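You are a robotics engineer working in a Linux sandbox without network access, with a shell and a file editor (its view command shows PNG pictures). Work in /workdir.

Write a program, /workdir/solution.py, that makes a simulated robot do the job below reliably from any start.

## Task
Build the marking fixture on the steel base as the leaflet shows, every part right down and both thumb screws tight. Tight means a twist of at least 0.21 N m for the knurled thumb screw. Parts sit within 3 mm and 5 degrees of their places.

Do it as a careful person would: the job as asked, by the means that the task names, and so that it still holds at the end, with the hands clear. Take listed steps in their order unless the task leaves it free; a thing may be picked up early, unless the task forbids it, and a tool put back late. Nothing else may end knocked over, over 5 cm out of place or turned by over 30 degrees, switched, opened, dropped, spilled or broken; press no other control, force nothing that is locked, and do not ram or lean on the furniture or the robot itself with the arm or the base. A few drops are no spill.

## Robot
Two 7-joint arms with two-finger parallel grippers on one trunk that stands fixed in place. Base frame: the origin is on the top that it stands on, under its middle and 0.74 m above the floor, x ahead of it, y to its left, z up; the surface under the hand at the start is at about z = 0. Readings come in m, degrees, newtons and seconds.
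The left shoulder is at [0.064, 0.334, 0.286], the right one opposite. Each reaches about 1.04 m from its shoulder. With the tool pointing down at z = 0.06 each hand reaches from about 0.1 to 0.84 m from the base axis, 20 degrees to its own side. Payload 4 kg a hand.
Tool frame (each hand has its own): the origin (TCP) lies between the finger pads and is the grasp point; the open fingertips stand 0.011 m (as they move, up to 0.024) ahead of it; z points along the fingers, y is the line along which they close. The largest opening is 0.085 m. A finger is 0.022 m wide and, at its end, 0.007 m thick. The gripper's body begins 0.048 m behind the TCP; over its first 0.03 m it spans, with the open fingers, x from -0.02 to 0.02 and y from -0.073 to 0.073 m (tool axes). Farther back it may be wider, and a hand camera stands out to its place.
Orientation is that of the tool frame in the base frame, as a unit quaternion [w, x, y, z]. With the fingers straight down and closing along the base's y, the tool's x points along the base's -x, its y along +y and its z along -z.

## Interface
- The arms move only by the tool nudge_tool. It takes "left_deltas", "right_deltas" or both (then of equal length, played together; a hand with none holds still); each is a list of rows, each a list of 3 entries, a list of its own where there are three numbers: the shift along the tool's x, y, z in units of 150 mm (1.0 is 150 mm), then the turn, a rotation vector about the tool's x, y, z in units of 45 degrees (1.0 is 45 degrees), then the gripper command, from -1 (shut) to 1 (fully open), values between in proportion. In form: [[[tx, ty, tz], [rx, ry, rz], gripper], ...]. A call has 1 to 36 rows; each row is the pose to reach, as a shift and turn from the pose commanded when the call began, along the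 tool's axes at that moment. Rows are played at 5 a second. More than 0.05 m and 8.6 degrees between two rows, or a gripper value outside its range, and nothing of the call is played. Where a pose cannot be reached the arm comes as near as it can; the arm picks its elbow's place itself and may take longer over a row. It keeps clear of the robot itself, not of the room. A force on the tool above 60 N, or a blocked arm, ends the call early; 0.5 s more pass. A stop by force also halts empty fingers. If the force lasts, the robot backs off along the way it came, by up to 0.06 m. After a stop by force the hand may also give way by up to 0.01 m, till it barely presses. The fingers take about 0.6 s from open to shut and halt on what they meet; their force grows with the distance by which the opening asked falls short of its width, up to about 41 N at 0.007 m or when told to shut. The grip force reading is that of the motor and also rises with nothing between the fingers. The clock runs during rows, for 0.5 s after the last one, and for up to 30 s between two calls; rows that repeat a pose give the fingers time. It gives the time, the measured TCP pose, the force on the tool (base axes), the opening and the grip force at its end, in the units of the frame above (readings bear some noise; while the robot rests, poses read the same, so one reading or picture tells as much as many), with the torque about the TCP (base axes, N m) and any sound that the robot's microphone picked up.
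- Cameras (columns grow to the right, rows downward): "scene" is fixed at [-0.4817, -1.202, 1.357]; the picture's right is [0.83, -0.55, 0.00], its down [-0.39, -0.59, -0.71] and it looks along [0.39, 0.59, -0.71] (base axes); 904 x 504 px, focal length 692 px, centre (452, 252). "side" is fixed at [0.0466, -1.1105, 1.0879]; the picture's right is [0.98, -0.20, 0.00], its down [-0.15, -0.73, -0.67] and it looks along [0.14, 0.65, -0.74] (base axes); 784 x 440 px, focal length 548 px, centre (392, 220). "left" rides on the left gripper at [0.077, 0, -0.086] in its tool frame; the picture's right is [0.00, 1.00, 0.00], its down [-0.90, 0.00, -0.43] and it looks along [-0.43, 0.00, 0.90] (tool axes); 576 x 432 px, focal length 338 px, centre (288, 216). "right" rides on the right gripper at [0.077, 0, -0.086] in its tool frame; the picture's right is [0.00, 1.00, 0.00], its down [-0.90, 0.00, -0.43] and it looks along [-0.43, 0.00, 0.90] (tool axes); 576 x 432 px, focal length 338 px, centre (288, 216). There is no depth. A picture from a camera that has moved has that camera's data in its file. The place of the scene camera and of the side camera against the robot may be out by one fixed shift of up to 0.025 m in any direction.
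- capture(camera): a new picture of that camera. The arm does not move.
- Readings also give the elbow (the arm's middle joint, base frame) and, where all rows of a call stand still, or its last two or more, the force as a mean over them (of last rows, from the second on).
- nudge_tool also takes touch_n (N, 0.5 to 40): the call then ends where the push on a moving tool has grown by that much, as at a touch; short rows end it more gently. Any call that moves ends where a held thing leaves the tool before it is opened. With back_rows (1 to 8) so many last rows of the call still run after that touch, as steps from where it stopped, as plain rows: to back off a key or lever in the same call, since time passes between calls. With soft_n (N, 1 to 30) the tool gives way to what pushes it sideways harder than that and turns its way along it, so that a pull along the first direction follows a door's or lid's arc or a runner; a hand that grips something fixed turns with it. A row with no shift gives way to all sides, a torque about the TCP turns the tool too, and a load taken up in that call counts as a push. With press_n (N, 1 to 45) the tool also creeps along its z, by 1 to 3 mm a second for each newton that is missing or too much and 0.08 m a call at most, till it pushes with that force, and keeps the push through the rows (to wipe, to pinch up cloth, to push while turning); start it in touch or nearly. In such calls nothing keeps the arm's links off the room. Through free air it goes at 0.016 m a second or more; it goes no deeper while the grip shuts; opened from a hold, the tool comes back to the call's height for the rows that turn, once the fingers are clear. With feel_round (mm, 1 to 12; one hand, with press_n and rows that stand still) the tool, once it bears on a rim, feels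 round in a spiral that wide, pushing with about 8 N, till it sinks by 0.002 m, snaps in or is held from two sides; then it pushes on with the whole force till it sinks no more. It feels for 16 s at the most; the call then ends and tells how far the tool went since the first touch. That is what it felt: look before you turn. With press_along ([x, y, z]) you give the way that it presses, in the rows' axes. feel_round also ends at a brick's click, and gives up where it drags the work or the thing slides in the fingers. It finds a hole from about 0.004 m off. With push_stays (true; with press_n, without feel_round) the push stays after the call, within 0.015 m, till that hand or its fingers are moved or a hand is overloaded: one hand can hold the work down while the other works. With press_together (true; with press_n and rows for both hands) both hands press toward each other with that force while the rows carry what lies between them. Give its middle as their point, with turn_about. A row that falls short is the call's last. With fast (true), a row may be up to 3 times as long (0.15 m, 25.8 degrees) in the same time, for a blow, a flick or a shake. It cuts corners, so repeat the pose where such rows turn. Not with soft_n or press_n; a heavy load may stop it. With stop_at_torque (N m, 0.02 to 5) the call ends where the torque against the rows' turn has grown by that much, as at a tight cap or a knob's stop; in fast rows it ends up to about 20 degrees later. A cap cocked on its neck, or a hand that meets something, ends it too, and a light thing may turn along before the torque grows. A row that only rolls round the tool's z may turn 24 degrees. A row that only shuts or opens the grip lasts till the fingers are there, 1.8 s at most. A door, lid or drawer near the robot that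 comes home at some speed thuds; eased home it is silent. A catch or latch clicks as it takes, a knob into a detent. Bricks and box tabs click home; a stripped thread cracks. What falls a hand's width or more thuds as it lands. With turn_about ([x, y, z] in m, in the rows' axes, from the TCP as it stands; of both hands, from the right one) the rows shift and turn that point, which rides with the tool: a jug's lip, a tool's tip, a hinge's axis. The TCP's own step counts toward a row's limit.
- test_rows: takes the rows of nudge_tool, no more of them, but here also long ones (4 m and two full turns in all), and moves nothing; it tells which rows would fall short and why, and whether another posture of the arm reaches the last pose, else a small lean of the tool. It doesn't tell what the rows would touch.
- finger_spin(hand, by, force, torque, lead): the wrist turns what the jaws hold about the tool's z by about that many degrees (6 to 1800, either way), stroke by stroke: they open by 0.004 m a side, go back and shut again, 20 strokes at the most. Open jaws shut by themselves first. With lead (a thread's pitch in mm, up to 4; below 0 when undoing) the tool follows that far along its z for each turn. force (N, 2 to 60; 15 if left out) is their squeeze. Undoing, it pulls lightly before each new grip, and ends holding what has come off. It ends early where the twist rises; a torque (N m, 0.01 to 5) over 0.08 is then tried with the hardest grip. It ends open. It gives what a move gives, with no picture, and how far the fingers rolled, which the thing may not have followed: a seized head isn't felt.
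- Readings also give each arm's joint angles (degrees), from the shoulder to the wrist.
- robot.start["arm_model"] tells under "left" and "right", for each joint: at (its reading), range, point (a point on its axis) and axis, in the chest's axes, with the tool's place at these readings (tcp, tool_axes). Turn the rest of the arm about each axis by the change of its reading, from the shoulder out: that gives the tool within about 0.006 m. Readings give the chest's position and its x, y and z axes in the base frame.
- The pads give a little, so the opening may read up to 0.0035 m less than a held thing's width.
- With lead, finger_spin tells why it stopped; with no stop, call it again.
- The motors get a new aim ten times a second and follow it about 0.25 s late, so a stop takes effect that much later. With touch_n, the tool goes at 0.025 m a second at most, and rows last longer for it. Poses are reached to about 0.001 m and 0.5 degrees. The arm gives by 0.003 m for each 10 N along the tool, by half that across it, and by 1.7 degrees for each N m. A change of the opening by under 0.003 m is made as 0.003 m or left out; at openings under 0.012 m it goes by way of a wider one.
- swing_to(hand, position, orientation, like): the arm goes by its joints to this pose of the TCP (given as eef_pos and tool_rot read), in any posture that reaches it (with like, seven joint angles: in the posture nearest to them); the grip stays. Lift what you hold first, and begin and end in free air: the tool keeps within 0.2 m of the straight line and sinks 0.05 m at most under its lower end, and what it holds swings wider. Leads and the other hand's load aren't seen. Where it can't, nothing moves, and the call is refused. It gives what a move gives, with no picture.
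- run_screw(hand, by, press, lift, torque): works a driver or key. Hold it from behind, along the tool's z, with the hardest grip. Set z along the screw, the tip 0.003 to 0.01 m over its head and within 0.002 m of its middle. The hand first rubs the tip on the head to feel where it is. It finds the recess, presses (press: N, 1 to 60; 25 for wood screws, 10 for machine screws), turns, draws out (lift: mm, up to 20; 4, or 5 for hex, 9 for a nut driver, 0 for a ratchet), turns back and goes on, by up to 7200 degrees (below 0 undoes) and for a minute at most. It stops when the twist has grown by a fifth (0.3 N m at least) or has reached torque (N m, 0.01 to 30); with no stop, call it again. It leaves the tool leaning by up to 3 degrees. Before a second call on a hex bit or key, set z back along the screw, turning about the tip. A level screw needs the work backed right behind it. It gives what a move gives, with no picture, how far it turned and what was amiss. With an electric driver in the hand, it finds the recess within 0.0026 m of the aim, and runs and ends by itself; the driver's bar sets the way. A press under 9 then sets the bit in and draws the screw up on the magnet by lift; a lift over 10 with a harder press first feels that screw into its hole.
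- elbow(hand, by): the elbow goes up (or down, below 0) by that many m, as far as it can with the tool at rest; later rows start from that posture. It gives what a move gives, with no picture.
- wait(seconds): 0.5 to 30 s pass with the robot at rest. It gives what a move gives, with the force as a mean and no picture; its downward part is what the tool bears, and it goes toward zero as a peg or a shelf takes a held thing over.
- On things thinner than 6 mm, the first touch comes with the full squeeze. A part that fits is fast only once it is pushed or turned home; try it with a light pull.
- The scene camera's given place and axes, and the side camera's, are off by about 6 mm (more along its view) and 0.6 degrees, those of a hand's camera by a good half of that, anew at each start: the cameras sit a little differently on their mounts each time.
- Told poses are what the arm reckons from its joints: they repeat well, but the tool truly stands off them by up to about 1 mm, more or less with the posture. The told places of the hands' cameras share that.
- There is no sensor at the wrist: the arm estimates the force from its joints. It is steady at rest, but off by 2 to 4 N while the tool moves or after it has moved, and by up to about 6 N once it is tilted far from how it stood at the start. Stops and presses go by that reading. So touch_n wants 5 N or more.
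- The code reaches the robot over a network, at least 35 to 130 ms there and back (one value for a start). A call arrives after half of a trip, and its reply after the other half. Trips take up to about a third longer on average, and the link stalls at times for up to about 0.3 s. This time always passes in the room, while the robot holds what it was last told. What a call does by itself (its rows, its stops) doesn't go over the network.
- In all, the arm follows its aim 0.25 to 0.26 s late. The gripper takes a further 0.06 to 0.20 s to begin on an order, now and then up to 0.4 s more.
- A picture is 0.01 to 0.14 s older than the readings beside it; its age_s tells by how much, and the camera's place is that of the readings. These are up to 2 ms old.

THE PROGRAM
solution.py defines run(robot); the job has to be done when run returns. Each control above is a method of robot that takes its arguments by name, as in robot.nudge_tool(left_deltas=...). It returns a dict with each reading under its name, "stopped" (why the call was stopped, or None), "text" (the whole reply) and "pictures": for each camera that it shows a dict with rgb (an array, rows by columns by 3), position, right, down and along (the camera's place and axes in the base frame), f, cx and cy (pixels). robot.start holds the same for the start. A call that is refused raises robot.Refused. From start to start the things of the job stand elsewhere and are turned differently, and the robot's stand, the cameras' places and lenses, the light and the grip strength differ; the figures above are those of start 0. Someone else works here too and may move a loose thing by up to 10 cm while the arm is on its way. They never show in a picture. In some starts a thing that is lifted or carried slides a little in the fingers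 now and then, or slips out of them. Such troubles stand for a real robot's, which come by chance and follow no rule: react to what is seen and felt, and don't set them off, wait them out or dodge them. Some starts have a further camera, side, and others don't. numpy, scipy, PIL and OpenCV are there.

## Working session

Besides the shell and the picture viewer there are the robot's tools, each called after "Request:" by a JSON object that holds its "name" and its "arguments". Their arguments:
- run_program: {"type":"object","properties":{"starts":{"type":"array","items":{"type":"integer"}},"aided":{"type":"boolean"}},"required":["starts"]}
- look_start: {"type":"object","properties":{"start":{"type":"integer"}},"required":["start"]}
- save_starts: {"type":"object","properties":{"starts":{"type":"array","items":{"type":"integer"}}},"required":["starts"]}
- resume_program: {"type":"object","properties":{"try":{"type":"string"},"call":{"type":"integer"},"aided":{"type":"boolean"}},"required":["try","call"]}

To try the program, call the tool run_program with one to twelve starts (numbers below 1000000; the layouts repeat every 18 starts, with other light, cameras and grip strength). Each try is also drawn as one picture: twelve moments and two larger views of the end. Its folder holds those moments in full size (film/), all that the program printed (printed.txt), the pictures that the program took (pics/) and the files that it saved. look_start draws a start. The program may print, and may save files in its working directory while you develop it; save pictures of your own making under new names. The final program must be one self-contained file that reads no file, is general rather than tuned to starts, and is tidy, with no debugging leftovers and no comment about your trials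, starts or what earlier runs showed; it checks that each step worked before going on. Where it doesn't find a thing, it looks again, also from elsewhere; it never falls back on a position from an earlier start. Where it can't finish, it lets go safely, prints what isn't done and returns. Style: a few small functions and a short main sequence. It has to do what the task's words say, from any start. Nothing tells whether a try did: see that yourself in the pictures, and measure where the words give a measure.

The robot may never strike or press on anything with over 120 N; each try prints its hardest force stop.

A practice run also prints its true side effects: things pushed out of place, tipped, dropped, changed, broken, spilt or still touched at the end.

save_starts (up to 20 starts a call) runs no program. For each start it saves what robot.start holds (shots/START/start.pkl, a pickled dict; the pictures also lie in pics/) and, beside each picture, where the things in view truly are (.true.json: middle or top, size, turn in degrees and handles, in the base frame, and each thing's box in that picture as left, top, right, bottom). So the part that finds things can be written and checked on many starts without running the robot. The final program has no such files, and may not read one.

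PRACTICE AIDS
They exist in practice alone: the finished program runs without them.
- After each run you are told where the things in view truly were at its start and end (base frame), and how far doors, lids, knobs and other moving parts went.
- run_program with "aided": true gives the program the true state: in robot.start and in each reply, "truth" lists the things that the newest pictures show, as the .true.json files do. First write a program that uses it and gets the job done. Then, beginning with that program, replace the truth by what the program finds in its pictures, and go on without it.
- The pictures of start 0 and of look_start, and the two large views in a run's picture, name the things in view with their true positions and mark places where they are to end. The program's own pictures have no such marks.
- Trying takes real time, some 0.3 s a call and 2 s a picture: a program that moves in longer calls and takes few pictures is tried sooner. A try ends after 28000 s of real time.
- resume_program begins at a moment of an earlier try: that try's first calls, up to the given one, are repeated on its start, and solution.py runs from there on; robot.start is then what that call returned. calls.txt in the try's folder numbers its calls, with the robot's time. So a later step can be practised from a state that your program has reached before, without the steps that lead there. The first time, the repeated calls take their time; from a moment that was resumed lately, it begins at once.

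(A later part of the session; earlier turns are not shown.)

```bash
cd /workdir && wc -l src/*.py solution.py && cat src/b_arm.py
```

```text
   170 src/a_geometry.py
   244 src/b_arm.py
   132 src/c_things.py
   363 src/d_vision.py
   213 src/e_bench.py
   271 src/f_grips.py
   283 src/g_skills.py
    52 src/x_dev.py
    33 src/x_survey.py
   103 src/y_log.py
     8 src/z_drop.py
    27 src/z_looks.py
  1668 solution.py
  3567 total
# ---------------------------------------------------------------- the robot

OPEN = 0.085
CLUTTER = 0.095                # nothing loose on the bench stands higher
MARGINS = (0.02, 0.025, 0.02)  # the room that a way should leave: see Arm.gaps
DOWN = turn(y=180)
PARKED = np.array([0.0, -30, 0, 55, 0, 95, 0])
CAMERA = pose((0.077, 0, -0.0865), (-20.0, -20.0, 88.37))
MAST = (rod(47, 0, 58) + rod(36, 58, 85) + box((-120, 74), (-31, 31), (82, 108))
        + rod(20, 0, 800).at(pose((0, 0, 0.09), (0, -16, 0))))
ARM_FEET = union(rod(47, 0, 300, 60, y) + box((-5, 60), (y - 30, y + 30), (0, 130)) for y in (330, -330))


def fingertip(opening):
    """How far the fingertips stand ahead of the TCP at this opening."""
    return np.sqrt(0.0572 ** 2 - (opening / 2 - 0.005) ** 2) - 0.033


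@functools.cache
def hand_balls(opening):
    """The hand as balls in the tool frame: rows of x, y, z and radius."""
    side, tip = opening / 2 / MM, fingertip(opening) / MM
    finger = [(x, side + y, tip - z, 0) for x in (-11, -5.5, 0, 5.5, 11)
              for y, z in ((0, 0), (3.5, 0), (7, 0), (0, 7), (13, 7), (0, 14), (13, 14), (0, 22), (14, 22))]
    knuckle, joint = np.array([0, 58, -62 - 0.3 * side, 12]), np.array([0, side + 21, tip - 47, 12])
    links = [*np.linspace(joint, knuckle, 4), (0, side + 8, tip - 32, 7), (0, side + 7, tip - 47, 11),
             (0, side / 2 + 10, tip - 65, 12), (0, 12, -62, 13), (0, 32, -80, 13)]
    finger += [np.add(ball, (x, 0, 0, 0)) for ball in links for x in (-7, 7)]
    half = finger + [(62, 28, -160, 22), (-42, 6, -100, 17), (-42, 6, -115, 17)]
    body = [(82, 0, -102, 22), (55, 0, -118, 12), (62, 0, -160, 22)] + [(0, 0, -z, 41) for z in range(125, 260, 25)]
    return np.vstack([half, np.multiply(half, (1, -1, 1, 1)), body]) * MM


def clearance(balls, frames, solid):
    """The least gap between the solid and these balls, for each frame that they are put in."""
    return (solid.distance(apply(frames, balls[:, :3])) - balls[:, 3]).min(-1)


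class Arm:
    """One arm: its kinematics, its readings and its commands."""

    def __init__(self, robot, side):
        model, chest = robot.start["arm_model"][side], np.array(robot.start["chest position"])
        self.robot, self.side, self.sign = robot, side, 1 if side == "left" else -1
        self.known_angles, self.limits = np.array(model["at"]), np.array(model["range"])
        self.pivots, self.axes = np.array(model["point"]) + chest, unit(np.array(model["axis"]))
        self.known_tool = pose(model["tcp"] + chest, rotvec(np.array(model["tool_axes"]).T))
        self.opening, self.load, self.dead_ends = OPEN, None, np.zeros((0, 7))
        self.mount_error, self.bench_tint = np.zeros(6), np.array([-0.265, -0.16, 4.9])
        self.read(robot.start)

    def read(self, reply):
        w, *xyz = reply[self.side + "_tool_rot"]
        self.tool = pose(reply[self.side + "_eef_pos"], Rotation.from_quat([*xyz, w]).as_rotvec(degrees=True))
        self.angles = np.array(reply[self.side + "_joint angles"])
        self.force = np.array(reply[self.side + "_contact_force"])  # DEV
        self.width = reply[self.side + "_width"]
        return reply

    def call(self, control, **arguments):
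        try:
            return self.read(control(**arguments))
        except self.robot.Refused as refusal:
            raise Trouble(str(refusal))

    def chain(self, angles):
        """For rows of joint angles: the tool's poses, and each joint's place and axis."""
        frames, pivots, axes = np.tile(np.eye(4), (len(angles), 1, 1)), [], []
        for pivot, axis, change in zip(self.pivots, self.axes, (angles - self.known_angles).T):
            pivots.append(frames[:, :3, :3] @ pivot + frames[:, :3, 3])
            axes.append(frames[:, :3, :3] @ axis)
            step = np.tile(np.eye(4), (len(angles), 1, 1))
            step[:, :3, :3] = Rotation.from_rotvec(change[:, None] * axis, degrees=True).as_matrix()
            step[:, :3, 3] = pivot - step[:, :3, :3] @ pivot
            frames = frames @ step
        return frames @ self.known_tool, np.stack(pivots, 1), np.stack(axes, 1)

    def solve(self, goals, angles, rounds=25):
        """Joint angles near the given ones that reach the goals, and whether they do within the limits."""
        for _ in range(rounds):
            tools, pivots, axes = self.chain(angles)
            miss = np.hstack([goals[:, :3, 3] - tools[:, :3, 3], 0.3 * np.radians(rotvec(goals @ inverse(tools)))])
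            slope = np.concatenate([np.cross(axes, tools[:, None, :3, 3] - pivots), 0.3 * axes], 2)
            normal = slope.swapaxes(1, 2) @ slope + 1e-4 * np.eye(6)
            step = np.degrees(slope @ np.linalg.solve(normal, miss[..., None]))[..., 0]
            angles = angles + step / np.maximum(1, abs(step).max(1, keepdims=True) / 25)
        return angles, length(miss) < MM

    def slack(self, angles):
        return np.minimum(angles - self.limits[:, 0], self.limits[:, 1] - angles).min(-1)

    def shun(self, angles):
        """Remembers a posture that turned out to be of no use."""
        self.dead_ends = np.vstack([self.dead_ends, angles])

    def postures(self, goals):
        """Several postures for each goal: which goal each is for, and its joint angles."""
        upright = self.chain(np.zeros((1, 7)))[2][0, :, 2]
        wrists = (goals @ shift(z=-0.31))[:, :3, 3] - self.pivots[0]
        seeds = [((heading - swivel) * upright[0], 25, swivel * upright[2], 100, 0, 55, 0)
                 for heading in np.degrees(np.arctan2(wrists[:, 1], wrists[:, 0])) for swivel in (-70, -35, 0, 35, 70)]
        which = np.repeat(np.arange(len(goals)), 5)
        angles, reached = self.solve(goals[which], np.reshape(seeds, (-1, 7)))
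        angles = (angles + 180) % 360 - 180
        x, y, _ = self.chain(angles)[1][:, 3].T
        behind_mast = (x < -0.12) & (self.sign * y < 0.15)
        good = reached & (self.slack(angles) > 3) & ~behind_mast
        return which[good], angles[good]

    def links(self, angles):
        """The upper arm and forearm as balls (middles, radii) for rows of joint angles, and the tool's poses."""
        tools, pivots, _ = self.chain(angles)
        runs = [np.linspace(pivots[:, a], pivots[:, b], n, axis=1) for a, b, n in ((1, 3, 8), (3, 5, 7), (5, 6, 4))]
        return np.concatenate(runs, 1), np.repeat([0.06, 0.05, 0.045], [8, 7, 4]), tools

    def balls(self):
        """The arm and its hand as they stand, as balls."""
        (middles,), radii, _ = self.links(self.angles[None])
        hand = hand_balls(self.width)
        return np.vstack([np.c_[middles, radii], np.c_[apply(self.tool, hand[:, :3]), hand[:, 3]]])

    def solid(self, angles):
        """The arm in this posture, as something to keep clear of."""
        (middles,), radii, (tool,) = self.links(angles[None])
        load = self.load.kind.solid.at(self.load.held) if self.load else Solid()
        links = union(rod(r, -r, r).at(pose(middle)) for middle, r in zip(middles, radii / MM))
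        return (box((-60, 102), (-78, 78), (-180, 25)) + load).at(tool) + links

    def gaps(self, angles, room, balls):
        """For rows of joint angles: the gap of the links, that of the hand, and their height over the clutter."""
        middles, radii, tools = self.links(angles)
        spots = apply(tools, balls[:, :3])
        links = (room.distance(middles) - radii).min(1)
        wrist = (ARM_FEET.distance(middles[:, 9:]) - radii[9:]).min(1)
        own = (length(spots[:, ::3, None] - middles[:, None, :8]) - radii[:8] - balls[::3, None, 3]).min((1, 2))
        hand = ((room + ARM_FEET).distance(spots) - balls[:, 3]).min(1)
        lowest = np.c_[middles[..., 2] - radii, spots[..., 2] - balls[:, 3]].min(1)
        return np.c_[np.min([links, wrist, own], 0), hand, lowest - CLUTTER]

    def play(self, goals, **options):
        """Plays these tool poses as rows."""
        steps = inverse(self.tool) @ np.array(goals)
        grip = float(np.clip(2 * self.opening / OPEN - 1, -1, 1))
        rows = [[(step[:3, 3] / 0.15).tolist(), (rotvec(step) / 45).tolist(), grip] for step in steps]
        return self.call(self.robot.nudge_tool, **{self.side + "_deltas": rows}, **options)

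    def line(self, goal, stride=0.03, **options):
        """Moves the tool straight to the goal."""
        step = inverse(self.tool) @ goal
        count = int(min(36, 1 + max(length(step[:3, 3]) / stride, length(rotvec(step)) / 7)))
        shares = np.arange(1, count + 1) / count
        return self.play([self.tool @ pose(step[:3, 3] * s, rotvec(step) * s) for s in shares], **options)

    def grip(self, opening):
        self.opening = opening
        self.play([self.tool] * 3)

    def trace(self, angles):
        """Takes the tool by rows along the curve that it would follow to this posture, as far as it gets."""
        tools = self.chain(np.linspace(self.angles, angles, 400))[0]
        steps = inverse(tools[:-1]) @ tools[1:]
        progress = np.cumsum(np.maximum(length(steps[:, :3, 3]) / 0.03, length(rotvec(steps)) / 6)).astype(int)
        goals = tools[[*np.nonzero(np.diff(progress))[0] + 1, -1]]
        for some in np.array_split(goals, len(goals) // 6 + 1):
            self.play(some)
            if length((self.tool - some[-1])[:3, 3]) > 0.01:
                return

    def swing(self, angles, may_split=True):
        """Goes by the joints to this posture, by halves or by rows if need be, and tells whether it got there."""
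        goal = self.chain(angles[None])[0][0]
        *xyz, w = Rotation.from_matrix(goal[:3, :3]).as_quat().tolist()
        try:
            reply = self.read(self.robot.swing_to(hand=self.side, position=goal[:3, 3].tolist(),
                                                  orientation=[w, *xyz], like=angles.tolist()))
            if reply["stopped"]:
                raise Trouble(reply["stopped"])
        except self.robot.Refused:
            print("   REFUSED", may_split, self.angles.round(), angles.round())  # DEV
            if may_split:
                return self.swing((self.angles + angles) / 2, False) and self.swing(angles, False)
            self.trace(angles)
        if abs(self.angles - angles).max() > 15: print("   POSTURE", self.angles.round(), angles.round())  # DEV
        return abs(self.angles - angles).max() < 15


def detours(arm, ends):
    """Postures to go through between two others: over them, more upright than they are, and at random."""
    raised = [arm.solve(shift(z=height) @ arm.chain(ends)[0], ends)[0] for height in (0.07, 0.18)]
    upright = [ends * (1, share, 1, 1, 1, 1, 1) for share in (0.6, 0.3, 0)]
    folded = np.where([0, 1, 0, 1, 0, 1, 0], PARKED * (1, 0, 1, 1, 1, 1, 1), ends)
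    spread = np.linspace(0.2, 1.5, 150)[:, None] * (25, 15, 25, 15, 25, 20, 30) * CHANCE.normal(size=(150, 7))
    stops = np.vstack([*raised, *upright, folded, CHANCE.permutation(np.linspace(*raised[1], 150)) + spread])
    return stops[arm.slack(stops) > 4]


def route(arm, start, goal, room, balls):
    """Postures that take the arm from one posture to another with room to spare, or None."""
    def are_free(angles):
        return (arm.gaps(angles, room, balls) > wanted).all(1)

    @functools.cache
    def is_clear(first, last):
        span = abs(stops[last] - stops[first]).max()
        return all(are_free(np.linspace(stops[first], stops[last], 2 + int(span / stride))).all() for stride in (6, 1))

    ends = np.array([start, goal])
    wanted = np.minimum(MARGINS, arm.gaps(ends, room, balls).min(0) - 3 * MM)
    stops = detours(arm, ends)
    stops = np.vstack([ends, stops[are_free(stops)]])
    costs = length(stops[:, None] - stops) + 20
    for _ in range(250):
        path, onward = [0], dijkstra(costs, indices=1, return_predecessors=True)[1]
        while onward[path[-1]] >= 0:
            path.append(onward[path[-1]])
        blocked = next((leg for leg in zip(path, path[1:]) if not is_clear(*leg)), None)
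        if blocked is None:
            return stops[path[1:]] if path[1:] else None
        costs[blocked] = costs[blocked[::-1]] = np.inf
    return None


def travel(arm, postures, room, balls, least):
    """Takes the arm to the handiest one of these postures that it finds a way to, and tells whether it did."""
    if not len(postures):
        return False
    gaps = arm.gaps(postures, room, balls)
    costs = length(postures - arm.angles) + 2 * abs(postures[:, 2]) + 4000 * np.maximum(0.05 - gaps.min(1), 0)
    usable = [postures[index] for index in np.argsort(costs) if (gaps[index] > least).all()]
    for posture in (4 * usable)[:4]:
        path = route(arm, arm.angles, posture, room, balls)
        if path is not None and all(arm.swing(stop) for stop in path):
            return True
    if len(postures) == 1: print("   NOWAY", gaps, arm.angles.round(), postures.round())  # DEV
    return False


def aims(eye, target):
    """Tool poses that put the hand's camera at the eye, looking at the target."""
    along = unit(np.subtract(target, eye))
    lean = unit(np.cross(-UP, along)) * np.degrees(np.arccos(-along[2]))
    return np.array([pose(eye, lean) @ DOWN @ turn(z=roll) @ inverse(CAMERA) for roll in range(0, 360, 15)])
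```

```bash
cd /workdir && ls runs/049_start126 runs/049_start126/film && wc -l runs/049_start126/calls.txt && head -5 runs/049_start126/calls.txt | cut -c1-400 && ls runs/049_start126/pics | head -100 | tr '\n' ' '
```

```text
runs/049_start126:
calls.txt
film
film.png
pics
printed.txt
solution.py

runs/049_start126/film:
00_0s.png
01_42s.png
02_111s.png
03_217s.png
04_311s.png
05_518s.png
06_777s.png
07_1309s.png
08_1544s.png
09_1810s.png
10_2234s.png
11_2542s.png
775 runs/049_start126/calls.txt
1 1.0 s nudge_tool
2 1.8 s nudge_tool
3 9.4 s swing_to
4 12.3 s swing_to
5 13.4 s wait
000_left.json 000_left.png 000_right.json 000_right.png 000_scene.json 000_scene.png 000_side.json 000_side.png 007_left.json 007_left.png 011_left.json 011_left.png 015_left.json 015_left.png 019_left.json 019_left.png 024_left.json 024_left.png 027_left.json 027_left.png 031_left.json 031_left.png 036_left.json 036_left.png 042_right.json 042_right.png 046_right.json 046_right.png 049_right.json 049_right.png 053_right.json 053_right.png 058_right.json 058_right.png 063_right.json 063_right.png 069_left.json 069_left.png 073_left.json 073_left.png 076_left.json 076_left.png 080_left.json 080_left.png 086_right.json 086_right.png 090_right.json 090_right.png 093_right.json 093_right.png 098_right.json 098_right.png 103_right.json 103_right.png 107_right.json 107_right.png 111_right.json 111_right.png 114_right.json 114_right.png 118_right.json 118_right.png 121_right.json 121_right.png 128_right.json 128_right.png 145_right.json 145_right.png 148_right.json 148_right.png 152_right.json 152_right.png 155_right.json 155_right.png 158_right.json 158_right.png 165_right.json 165_right.png 181_right.json 181_right.png 185_right.json 185_right.png 191_left.json 191_left.png 194_left.json 194_left.png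 197_left.json 197_left.png 203_left.json 203_left.png 219_left.json 219_left.png 223_left.json 223_left.png 228_right.json 228_right.png 231_right.json 231_right.png 234_right.json 234_right.png 
```

```bash
cd /workdir && cat src/e_bench.py src/f_grips.py
```

```text
# ---------------------------------------------------------------- the bench

SURE = 0.55  # the rating from which a thing is taken to be there
WALLS = box((505, 700), (-1500, 800), (0, 1500)) + box((-900, 700), (600, 800), (0, 1500))
TOP = box((-900, 900), (-1500, 1500), (-200, 0))
GROUND = box((-340, 500), (-595, 595), (-1, 0))
SIGHTS = ((0.3, 0.42), (0.05, 0.47), (-0.17, 0.45), (0.05, 0.27), (-0.13, 0.13), (0.15, 0.12))


def is_at(thing, expected):
    return expected is not None and thing.kind is expected.kind and length(thing.middle() - expected.middle()) < 0.03


class Bench:
    """What is known of the things on the bench, and the looking that keeps it up to date."""

    def __init__(self, robot):
        self.robot, self.arms, self.things, self.rests = robot, [Arm(robot, "left"), Arm(robot, "right")], [], {}
        self.middle, self.bases, self.leads, self.leniency = np.array([0.17, -0.17, 0]), {}, [], 0.08
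        self.leaflet_zone = box((380, 900), (-500, 500), (0, 280))

    def other(self, arm):
        return self.arms[arm is self.arms[0]]

    def as_reckoned(self, arm, frame):
        """This pose as that arm reckons it, going by where it saw the base."""
        return self.bases[arm] @ inverse(self.things[0].frame) @ frame

    def loose(self, kind, least=-np.inf):
        return [thing for thing in self.things if thing.kind is kind and not thing.mounted and thing.rating >= least]

    def unmounted(self, kind):
        return kind.count - sum(thing.mounted for thing in self.things if thing.kind is kind)

    def missing(self, kind):
        return self.unmounted(kind) - len(self.loose(kind, SURE))

    def scene(self, *but):
        """All that may hide a thing."""
        sure = [thing for thing in self.things if thing.rating >= SURE or not thing.kind.holds]
        things = [thing.solid() for thing in sure if thing not in but]
        return union([MAST, ARM_FEET, WALLS.at(pose(self.middle)), *self.rests.values(), *things])

    def room(self, *but):
        """All that an arm may run into, but for the bench top and the other arm."""
        things = [thing.solid() for thing in self.things if thing not in but]
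        unseen = Solid() if self.loose(LEAFLET) else self.leaflet_zone
        return union([MAST, WALLS.at(pose(self.middle)), unseen, *self.rests.values(), *things])

    def airspace(self, arm, other_angles):
        """All that this arm has to keep clear of on its way, with the other one in that posture."""
        return self.room() + self.other(arm).solid(other_angles)

    def go(self, arm, postures, least=4 * MM):
        """Takes the arm to one of these postures, high over the bench, and tells whether it found a way."""
        balls = arm.load.balls() if arm.load else hand_balls(arm.width)
        return travel(arm, postures, self.airspace(arm, self.other(arm).angles), balls, least)

    def park(self, arm):
        if abs(arm.angles - PARKED).max() > 15 and not self.go(arm, PARKED[None]):
            raise Trouble(f"the {arm.side} arm cannot get out of the way")

    def view(self, arm):
        arm.read(self.robot.wait(seconds=0.5))
        picture = self.robot.capture(camera=arm.side)["pictures"][arm.side]
        return View(picture, arm, np.vstack([each.balls() for each in self.arms]))

    def look(self, arm, target, distance, lean, count, rolls=slice(None)):
        """Up to so many views of the target, from different sides."""
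        self.park(self.other(arm))
        if arm.opening < OPEN:
            arm.grip(OPEN)
        headings = CHANCE.uniform(0, 360) + 137.5 * np.arange(12)
        ways = [(turn(z=heading) @ turn(y=lean * share))[:3, 2] for share in (1, 0.4) for heading in headings]
        spots = target + 0.04 * np.array(ways) * (1, 1, 0)
        scene, views, taken = self.scene(*[t for t in self.things if length(t.middle() - target) < 0.02]), [], []
        for way in sorted(ways, key=lambda way: round(3 * scene.hides(target + distance * way, spots).mean())):
            if len(views) < count and all(length(way - other) > np.radians(0.8 * lean) for other in taken):
                if self.go(arm, arm.postures(aims(target + distance * way, target)[rolls])[1], (0.012, 0.028, 0.012)):
                    views.append(self.view(arm))
                    taken.append(way)
        return views

    def overview(self, stray=0.0):
        """Views of the whole bench; with stray, from nearer by and aimed up to so far off the usual sights."""
        views = []
        for arm, sight in itertools.product(self.arms, SIGHTS):
            x, y = sight + CHANCE.uniform(-stray, stray, 2)
            views += self.look(arm, self.middle + (x, y * arm.sign, 0), 0.44 - stray, 15 + 100 * stray, 1)
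        return views

    def close_up(self, thing, count=3):
        """Near views of the thing from several sides."""
        views, middle = [], thing.middle()
        arms = sorted(self.arms, key=lambda arm: arm.sign * (self.middle[1] - middle[1]))
        for distance, arm in itertools.product((0.22, 0.3, 0.4), arms):
            if len(views) < 2:
                views += self.look(arm, middle, distance + 0.8 * thing.kind.size, 28, count)
        return views

    def search(self, kind, views, expected=None):
        """Doubts the things of this kind that the views do not show where they were, and looks for missing ones."""
        for thing in self.loose(kind):
            if (kind.holds or not expected or thing.rating < 0.65) and witnesses(thing, views, self.scene(thing), 0.6):
                thing.rating = confirm(thing, views, self.scene(thing))
        if views and self.missing(kind):
            offset, reach = REGIONS.get(kind, WHOLE_BENCH)
            scene = self.scene(*[thing for thing in self.loose(kind) if thing.rating < SURE])
            found = find(kind, self.missing(kind), views, scene, self.middle[:2] + offset, reach)
            for thing in found:
                thing.rating += self.leniency * is_at(thing, expected)
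            sure = [thing for thing in found if thing.rating >= SURE]
            known = [old for old in self.loose(kind)
                     if all(length((old.middle() - new.middle())[:2]) > 0.015 for new in sure)]
            self.things = [thing for thing in self.things if thing not in self.loose(kind)]
            self.things += sorted(known + sure, key=lambda thing: -thing.rating)[:self.unmounted(kind)]
            self.leads += [thing for thing in found if thing not in self.things]

    def search_large(self, views, expected):
        """Finds the large things, and takes their rests to be where they are first seen."""
        self.rests.pop(LEAFLET, None)
        for kind in LARGE:
            self.search(kind, views, expected)
            for thing in self.loose(kind):
                upright = min(twins(kind, thing.frame), key=lambda frame: tilt(frame) > 90)
                self.rests.setdefault(kind, kind.rest.at(upright))
        for plate in self.loose(PLATE, SURE):
            if self.rests[PLATE].distance(plate.solid().edges()[0]).min() < -4 * MM:
                self.rests[PLATE] = Solid()  # The plate has pushed its rest away.

    def update(self, views, expected=None):
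        """Brings all that is known up to date with these views; a thing that was expected needs less proof."""
        self.search_large(views, expected)
        fixture = [thing for thing in self.things if thing.mounted and thing.kind in (BASE, PLATE)]
        others = [thing for thing in self.things if thing.mounted or thing.kind in (LEAFLET, SHIELD)]
        known = [thing.solid() for thing in others if thing not in fixture]
        known += [BOLTS.at(fixture[0].frame), *(thing.kind.marks.at(thing.frame) for thing in fixture)]
        for view in views:
            view.discount(GROUND.at(pose(self.middle)), union(known), union(thing.solid() for thing in fixture))
        for kind in SMALL:
            self.search(kind, views, expected)
            for view in views:
                view.ignore(view.covered(union(thing.solid() for thing in self.loose(kind, SURE)), 3 * MM))

    def examine(self, thing):
        """Forgets the thing, looks at its place from near by, and gives what is really there."""
        views = self.close_up(thing)
        self.things = [other for other in self.things if other is not thing]
        self.update(views, thing)
        self.leads = [lead for lead in self.leads if not is_at(lead, thing)]
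        return [other for other in self.loose(thing.kind, SURE) if is_at(other, thing)]

    def follow_leads(self, kind):
        """Looks at the likeliest places of the missing things of this kind."""
        for _ in range(4):
            leads = [thing for thing in self.loose(kind) if thing.rating < SURE]
            leads += sorted([lead for lead in self.leads if lead.kind is kind], key=lambda lead: -lead.rating)
            if leads and self.missing(kind):
                self.examine(leads[0])

    def locate(self, kind, choice):
        """A loose part of this kind, just seen from near by; one that lies on the base comes first."""
        def order(part):
            return self.things[0].solid().distance(part.middle()) > 0.04, part.middle()[1]

        for rounds in range(8):
            self.leniency = 0.08 + 0.025 * max(rounds - 1, 0)
            self.follow_leads(kind)
            if self.missing(kind) and (rounds == 0 or not self.loose(kind, SURE)):
                self.update(self.overview(min(0.03 * rounds, 0.1)))
                self.follow_leads(kind)
            parts = sorted(self.loose(kind, SURE), key=order)
            for part in self.examine(parts[choice % len(parts)]) if parts else []:
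                return part
        raise Lost(f"no {kind.name} is to be seen")

    def find_base(self):
        """Finds the steel base from above, and with it the walls."""
        views = []
        for arm in self.arms:
            arm.line(shift(z=max(0, 0.34 - arm.tool[2, 3])) @ arm.tool)
        for arm in 2 * self.arms:
            views += [view for y in (-0.1, 0.05) for view in self.look(arm, np.array([0.27, y, 0]), 0.46, 12, 1)]
            found = find(BASE, 1, views, self.scene(), np.array([0.28, 0]), (0.2, 0.3))
            if found and found[0].rating > 0.4:
                return found[0]
        raise Trouble("the steel base is not to be seen")

    def calibrate(self, arm, base):
        """Finds how the arm's camera is mounted, and where the base is by that arm's reckoning."""
        quarters = [slice(first, first + 3) for first in range(0, 24, 6)]
        views = [view for rolls in quarters for view in self.look(arm, self.middle, 0.3, 20, 1, rolls)]
        seen = Thing(BASE, shift(z=-base.frame[2, 3]) @ base.frame)
        for reach in (12 * MM, 4 * MM):
            support = fit(seen, views, self.scene(base), (20, 20, 0.2, 0.1, 0.1, 5), reach=reach, calibrate=arm)
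        self.bases[arm] = base.frame = seen.frame
        return len(views) > 2 and support > 0.6

    def survey(self):
        """Finds the base, sets up the cameras on it, and finds all else."""
        base = self.find_base()
        self.middle = base.middle() * (1, 1, 0)
        self.leaflet_zone = box((200, 500), (-380, 380), (0, 280)).at(pose(self.middle))
        base.rating, base.mounted, self.things = 1, True, [base]
        views = self.overview()
        self.search(LEAFLET, views)
        for arm in self.arms:
            if not any(self.calibrate(arm, base) for _ in range(3)):
                raise Trouble(f"the {arm.side} camera gives no clear view of the base")
        self.things, self.leads = [base], []
        self.update(views)
        for kind in LARGE:
            self.follow_leads(kind)
# ---------------------------------------------------------------- choosing a grip

SPARE = 0.012  # how much wider than a part the fingers open
BACK = 0.07    # how far before a part the hand halts
LOFT = 0.115   # how high the hand and its load travel at least
PITCHES = (0, 5, 10, 15, 22, 30, 45, 60, 75, 90, 120, 135, 150, 180)  # the hand's lean against the part's axis
DEPTHS = (-5, -3, -1.3, 1, 4, 6.5, 9, 14)                             # how far the fingertips reach past it (mm)


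@dataclass(eq=False)
class Grip:
    """A way to hold a part: its width between the fingers, its pose in the tool's frame, and how slight the hold is."""
    kind: Kind
    width: float
    held: np.ndarray
    cost: float = 0.0

    def tool(self, frame):
        return frame @ inverse(self.held)

    def balls(self):
        """The shut hand and the part in it."""
        outline = self.kind.solid.edges()[0]
        return np.vstack([hand_balls(self.width), np.pad(apply(self.held, outline[::3]), ((0, 0), (0, 1)))])


@dataclass(eq=False)
class Access:
    """How an arm gets at a part: the part's pose, and the postures over it with the open and with the loaded hand."""
    cost: float
    frame: np.ndarray
    empty: np.ndarray
    loaded: np.ndarray


@dataclass(eq=False)
class Move:
    cost: float = np.inf
    arm: Arm = None
    grip: Grip = None
    pick: Access = None
    place: Access = None


@functools.cache
def grips(kind):
    """The ways to hold this kind."""
    found = {}
    for (width, low, high, axes), pitch, way, beyond in itertools.product(kind.holds, PITCHES, (1, -1), DEPTHS):
        faces, hand = np.arange(low + 0.5, high)[:, None] * MM * UP, hand_balls(width * MM)
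        heights = range(low - 8 * (pitch > 90), high + 6 * (pitch < 90), 2 + (high - low) // 15)
        for height, aside in itertools.product(heights, (0, 14, -14) if kind is PLATE else (0,)):
            tips = shift(z=height * MM) @ DOWN @ turn(y=way * pitch) @ shift(z=beyond * MM)
            x, _, z = apply(inverse(tips), faces).T / MM
            contact = np.clip(np.min([11 - abs(x), -z, 37 + z], 0) / 3, 0, 1).sum()
            tool = axes @ shift(x=aside * MM) @ tips @ shift(z=-fingertip(width * MM))
            if contact > 3.5 and clearance(hand[hand[:, 3] > 0], tool, kind.solid) > 0:
                cost = 8 / contact + abs(beyond - 7) / 200 + abs(aside) / 25 + tilt(axes) / 90
                found[tuple((tool / MM).round().flat)] = Grip(kind, width * MM, inverse(tool), cost)
    return list(found.values())


def lofted(tools, balls):
    """These tool poses, raised till the balls are above all that stands loose on the bench."""
    raised = tools.copy()
    raised[..., 2, 3] += np.maximum(LOFT - (apply(tools, balls[:, :3])[..., 2] - balls[:, 3]).min(-1), 0)
    return raised


@functools.cache
def hand_room(opening):
    """The hand's balls, grown the more the farther they lie from the fingers."""
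    balls = hand_balls(opening)
    return balls + np.outer(0.05 * np.maximum(-balls[:, 2], 0) + 0.008 * (balls[:, 3] > 0.015), (0, 0, 0, 1))


def crowding(gaps, ample):
    return np.maximum(1 - gaps / ample, 0) ** 2


def lean_costs(grip, frames):
    """For each pose of the part: how far the hand leans, and how near it comes to the bench."""
    heights, balls = grip.tool(frames)[:, 2], hand_room(grip.width)
    leans = np.degrees(np.arccos(np.clip(-heights[:, 2], -1, 1)))
    gaps = heights[:, 3] + (heights[:, :3] @ balls[:, :3].T - balls[:, 3]).min(1)
    costs = leans / 200 + (leans / 100) ** 2 + crowding(gaps, 4 * MM) / 2
    return np.where((gaps > 1.2 * MM) & (leans < 80), costs, np.inf)


def hand_costs(grip, frames, room):
    """For each pose of the part: how far the hand leans, and how near it comes to other things there and on its way."""
    tools, shut, wide = grip.tool(frames), hand_room(grip.width), hand_room(grip.width + SPARE)
    leans, gaps = lean_costs(grip, frames), np.zeros(len(tools))
    fits = np.nonzero(leans < np.inf)[0]
    for balls in (shut[::7], shut, wide):
        fits = fits[clearance(balls, tools[fits], room) > 1.2 * MM]
    if len(fits):
        stages = ((0.008, 0), (0.025, 0), (0.045, 0), (BACK, 0), (BACK, 0.03))
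        coming = np.array([shift(z=up) @ tools[fits] @ shift(z=-back) for back, up in stages])
        going = np.array([shift(z=up) @ tools[fits] for up in (0.008, 0.03, 0.06, 0.1)])
        gaps[fits] = np.minimum(clearance(wide, coming, room).min(0), clearance(shut, going, room).min(0))
    return np.where(gaps > 2 * MM, leans + crowding(gaps, 9 * MM), np.inf)


def access(arm, grip, frames, costs, room):
    """The arm's best way to get at the part in one of these poses, or None."""
    tried = np.argsort(costs + CHANCE.uniform(0, 0.05, len(costs)))[:min(30, np.isfinite(costs).sum())]
    which, angles = arm.postures(grip.tool(frames[tried]))
    if not len(which):
        return None
    frames, costs, wide = frames[tried[which]], costs[tried[which]], hand_balls(grip.width + SPARE)
    tools = grip.tool(frames)
    hovers = tools @ shift(z=-BACK)
    ends = [arm.solve(goals, angles, 8) for goals in (lofted(hovers, wide), lofted(tools, grip.balls()), hovers)]
    postures = [angles] + [posture for posture, _ in ends]
    body = wide[wide[:, 3] > 0.015]
    link_gap, hand_gap, _ = np.min([arm.gaps(posture, room + TOP, body) for posture in postures], 0).T
    slack = np.min([arm.slack(posture) for posture in postures], 0)
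    shunned = sum(crowding(length(posture[:, None] - arm.dead_ends), 150).sum(1) for posture in postures[:3])
    costs = (costs + crowding(link_gap, 0.05) + crowding(slack, 12) + (angles[:, 2] / 200) ** 2 + shunned / 2
             + np.maximum(-arm.sign * tools[:, 1, 3], 0) + CHANCE.uniform(0, 0.05, len(which)))
    is_reached = np.all([reached for _, reached in ends], 0)
    costs[(np.minimum(link_gap, hand_gap) < 0.012) | (slack < 3) | ~is_reached] = np.inf
    best = costs.argmin()
    return Access(costs[best], frames[best], ends[0][0][best], ends[1][0][best]) if costs[best] < np.inf else None


def likenesses(kind, frame):
    """All poses that are the same to the part as this one."""
    return (upturned(kind, frame) if 3 < tilt(frame) < 177 else frame) @ np.array(kind.turns)


def plan_move(bench, part, starts, goals, limit=np.inf):
    """The best way to take the part from one of these poses to one of those, if one costs less than the limit."""
    room, best, tries = bench.room(part), Move(limit), collections.Counter()
    rooms = {arm: room + bench.other(arm).solid(PARKED) for arm in bench.arms}
    ends = [np.concatenate([likenesses(part.kind, frame) for frame in frames]) for frames in (starts, goals)]
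    nearby = [(room + ARM_FEET.grown(0.011)).near(frames[0, :3, 3], 0.35) for frames in ends]
    least = {grip: grip.cost + sum(lean_costs(grip, frames).min() for frames in ends) for grip in grips(part.kind)}
    for grip in sorted(least, key=least.get):
        bound, costs, slant = least[grip] + 0.2, [], tuple(grip.held[:3, :3].round(2).flat)
        for frames, things in zip(ends, nearby):
            if bound < best.cost and tries[slant] < 6:
                costs.append(hand_costs(grip, frames, things))
                bound += costs[-1].min() - lean_costs(grip, frames).min()
        if bound < best.cost and costs:
            tries[slant] += 1
            for arm in bench.arms:
                pick = access(arm, grip, ends[0], costs[0], rooms[arm])
                place = pick and access(arm, grip, ends[1], costs[1], rooms[arm])
                if place and grip.cost + pick.cost + place.cost < best.cost:
                    best = Move(grip.cost + pick.cost + place.cost, arm, grip, pick, place)
    return best if best.arm else Move()


def free_poses(bench, part):
    """Sets of poses in which the part can rest in the open to be taken again, the most upright first."""
    places = grid(bench.middle[:2] + (0.15, 0), (0.2, 0.48), 0.02)
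    space = (bench.room(part) + ARM_FEET).distance(places + 5 * MM * UP)
    reach = np.minimum(*(length(places - arm.pivots[0] * (1, 1, 0)) for arm in bench.arms))
    merits = (np.minimum(space, 0.12) - 0.5 * np.maximum(abs(reach - 0.42) - 0.1, 0)
              - 0.05 * length(places - part.middle()))
    as_it_lies = shift(*-part.middle()[:2], -part.solid().lowest()) @ part.frame
    stances = [leanings(part.kind, [lean], 45) for lean in part.kind.resting] + [np.array(SPINS[::3]) @ as_it_lies]
    return [pose(places[merits.argmax()]) @ np.array(poses) for poses in stances]


def choose_move(bench, part, seat):
    """The move that takes the part to its seat or, where that is awkward, to a handier pose first; and which it is.

    A chain of moves counts as much as its worst move, and a little more for each further one."""
    best = direct = plan_move(bench, part, [part.frame], [seat])
    if direct.cost <= 2.4 or part.kind not in SMALL:
        return direct, True
    least, worst, further, handy = direct.cost + (direct.grip.cost if direct.arm else 0), 0, 1, []
    for poses in free_poses(bench, part):
        onward = plan_move(bench, part, poses, handy or [seat], least - further)
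        if onward.arm:
            worst = max(worst, onward.cost)
            for goals, more in (([onward.pick.frame], further), (poses, further + 1)):
                if worst + more < least and (aside := plan_move(bench, part, [part.frame], goals, least - more)).arm:
                    best, least = aside, max(aside.cost, worst) + more
            further, handy = further + 1, [*handy, *poses]
    return best, best is direct


def can_carry(bench, move):
    """Whether there is a way for the loaded hand; if not, the arm will shun the posture that it was to end in."""
    room = bench.airspace(move.arm, PARKED)
    is_clear = route(move.arm, move.pick.loaded, move.place.loaded, room, move.grip.balls()) is not None
    if not is_clear:
        print("  CANNOT CARRY", move.pick.loaded.round(), move.place.loaded.round())  # DEV
        move.arm.shun(move.place.loaded)
    return is_clear


def either_arm(bench, grip, frames, costs, room):
    """The best move of either arm that takes this grip on a thing in one of these poses, and leaves it there."""
    ways = {arm: access(arm, grip, frames, costs, room + bench.other(arm).solid(PARKED)) for arm in bench.arms}
    if not any(ways.values()):
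        raise Trouble(f"there is no room for the hand at the {grip.kind.name}")
    return min((Move(way.cost, arm, grip, way) for arm, way in ways.items() if way), key=lambda move: move.cost)


def dragging_move(bench, part):
    """How to set the shut fingers on top of the part, and the shift that takes it into the open."""
    room, outline = bench.room(part), part.solid().edges()[0]
    shifts = np.array(SPINS)[:, :3, 0] * 0.04
    gaps = (room + ARM_FEET).distance(outline + np.linspace(shifts / 8, shifts, 8)[..., None, :])
    space = (room + ARM_FEET).distance(part.middle() + shifts[:, None] + np.array([0.02, 0.06])[:, None] * UP).sum(1)
    out = shifts[(space + np.minimum(gaps, 0.03).mean((0, 2)) + 10 * np.minimum(gaps.min((0, 2)), 0)).argmax()]
    top = outline[outline[:, 2] > outline[:, 2].max() - MM].mean(0)
    tips = [turn(), shift(x=6 * MM)] + [turn(y=lean) @ shift(x=-10 * MM) for lean in (8, 20, 35, 50)]
    frames = np.array([pose(top) @ spin @ tip @ half for tip in tips for spin in SPINS for half in HALF_TURNS])
    grip = tips_grip(part.kind, 0, DOWN)
    costs = hand_costs(grip, frames, room) + hand_costs(grip, pose(out) @ frames, room)
    return either_arm(bench, grip, frames, costs + 30 * length(frames[:, :3, 3] - top), room), out


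def tips_grip(kind, width, tips):
    """The grip that has the fingertips in this pose on the part."""
    return Grip(kind, width, shift(z=fingertip(width)) @ inverse(tips))


def double_grips(kind, sign):
    """Grips for a giving and a taking hand at once, the part's poses between the two, and the cost.

    Sign is the giver's side."""
    if kind is SHIELD:
        for side, aside, beyond in itertools.product((1, -1), (0.035, 0.01, 0.06, -0.015), (8, 3, 0.6)):
            across = pose((-beyond * MM, -side * aside, OPEN / 2), (0, -90, 0)) @ turn(z=-90 * side)
            above = shift(y=side * (0.07 - aside), z=0.06) @ DOWN @ turn(z=90 * side)
            meeting = pose((0.3, 0, 0.3), (45 * sign, 0, 0)) @ turn(z=90 * sign)
            cost = 10 * abs(aside - 0.03) - beyond / 10
            yield tips_grip(kind, OPEN, across), tips_grip(kind, 4 * MM, above), meeting, cost
    if kind is PLATE:
        for aside, first, second, roll in itertools.product((0.015, -0.015), (90, 270), (90, 270), (0, 90, 180, 270)):
            below = shift(y=aside, z=7.5 * MM) @ turn(z=first)
            above = shift(y=-aside, z=2.5 * MM) @ DOWN @ turn(z=second)
            meeting = pose((0.42, 0, 0.42), (90 * sign, 0, 0)) @ turn(z=roll)
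            yield tips_grip(kind, 0.058, below), tips_grip(kind, 0.058, above), meeting, 0


def passing_moves(bench, part, seat):
    """For a flat part with its wrong side up: how one hand lifts it and the other takes it on to its seat; or None."""
    def way(arm, grip, frame):
        frames = likenesses(part.kind, frame)
        return access(arm, grip, frames, hand_costs(grip, frames, room), room)

    room, pairs = bench.room(part), []
    for giver, taker in itertools.permutations(bench.arms):
        for first, second, meeting, cost in double_grips(part.kind, giver.sign):
            meeting = shift(y=bench.middle[1] / 2) @ meeting[None]
            give, take = (access(*hand, meeting, np.zeros(1), room) for hand in ((giver, first), (taker, second)))
            ways = [way(giver, first, part.frame), give, take, way(taker, second, seat)]
            if all(ways):
                cost += sum(each.cost for each in ways)
                pairs.append((Move(cost, giver, first, *ways[:2]), Move(cost, taker, second, *ways[2:])))
    return min(pairs, key=lambda pair: pair[0].cost, default=None)


def spinning_move(bench, screw):
    """How to hold the screw for spinning: from straight above or, beside an arm's foot, leaning away from that."""
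    away = min(((screw.frame[:3, 3] - arm.pivots[0]) * (1, 1, 0) for arm in bench.arms), key=length)
    is_cramped = length(away) < 0.17
    grip = tips_grip(SCREW, 0.028, shift(z=0.034) @ DOWN @ turn(y=-7 * is_cramped) @ shift(z=7 * MM))
    frames, room = likenesses(SCREW, screw.frame), bench.room(screw)
    costs = hand_costs(grip, frames, room) + is_cramped * 10 * (1 - grip.tool(frames)[:, :3, 0] @ unit(away))
    if costs.max() == np.inf:
        raise Trouble("there is no room to spin the screw")
    return either_arm(bench, grip, frames, costs, room)
```

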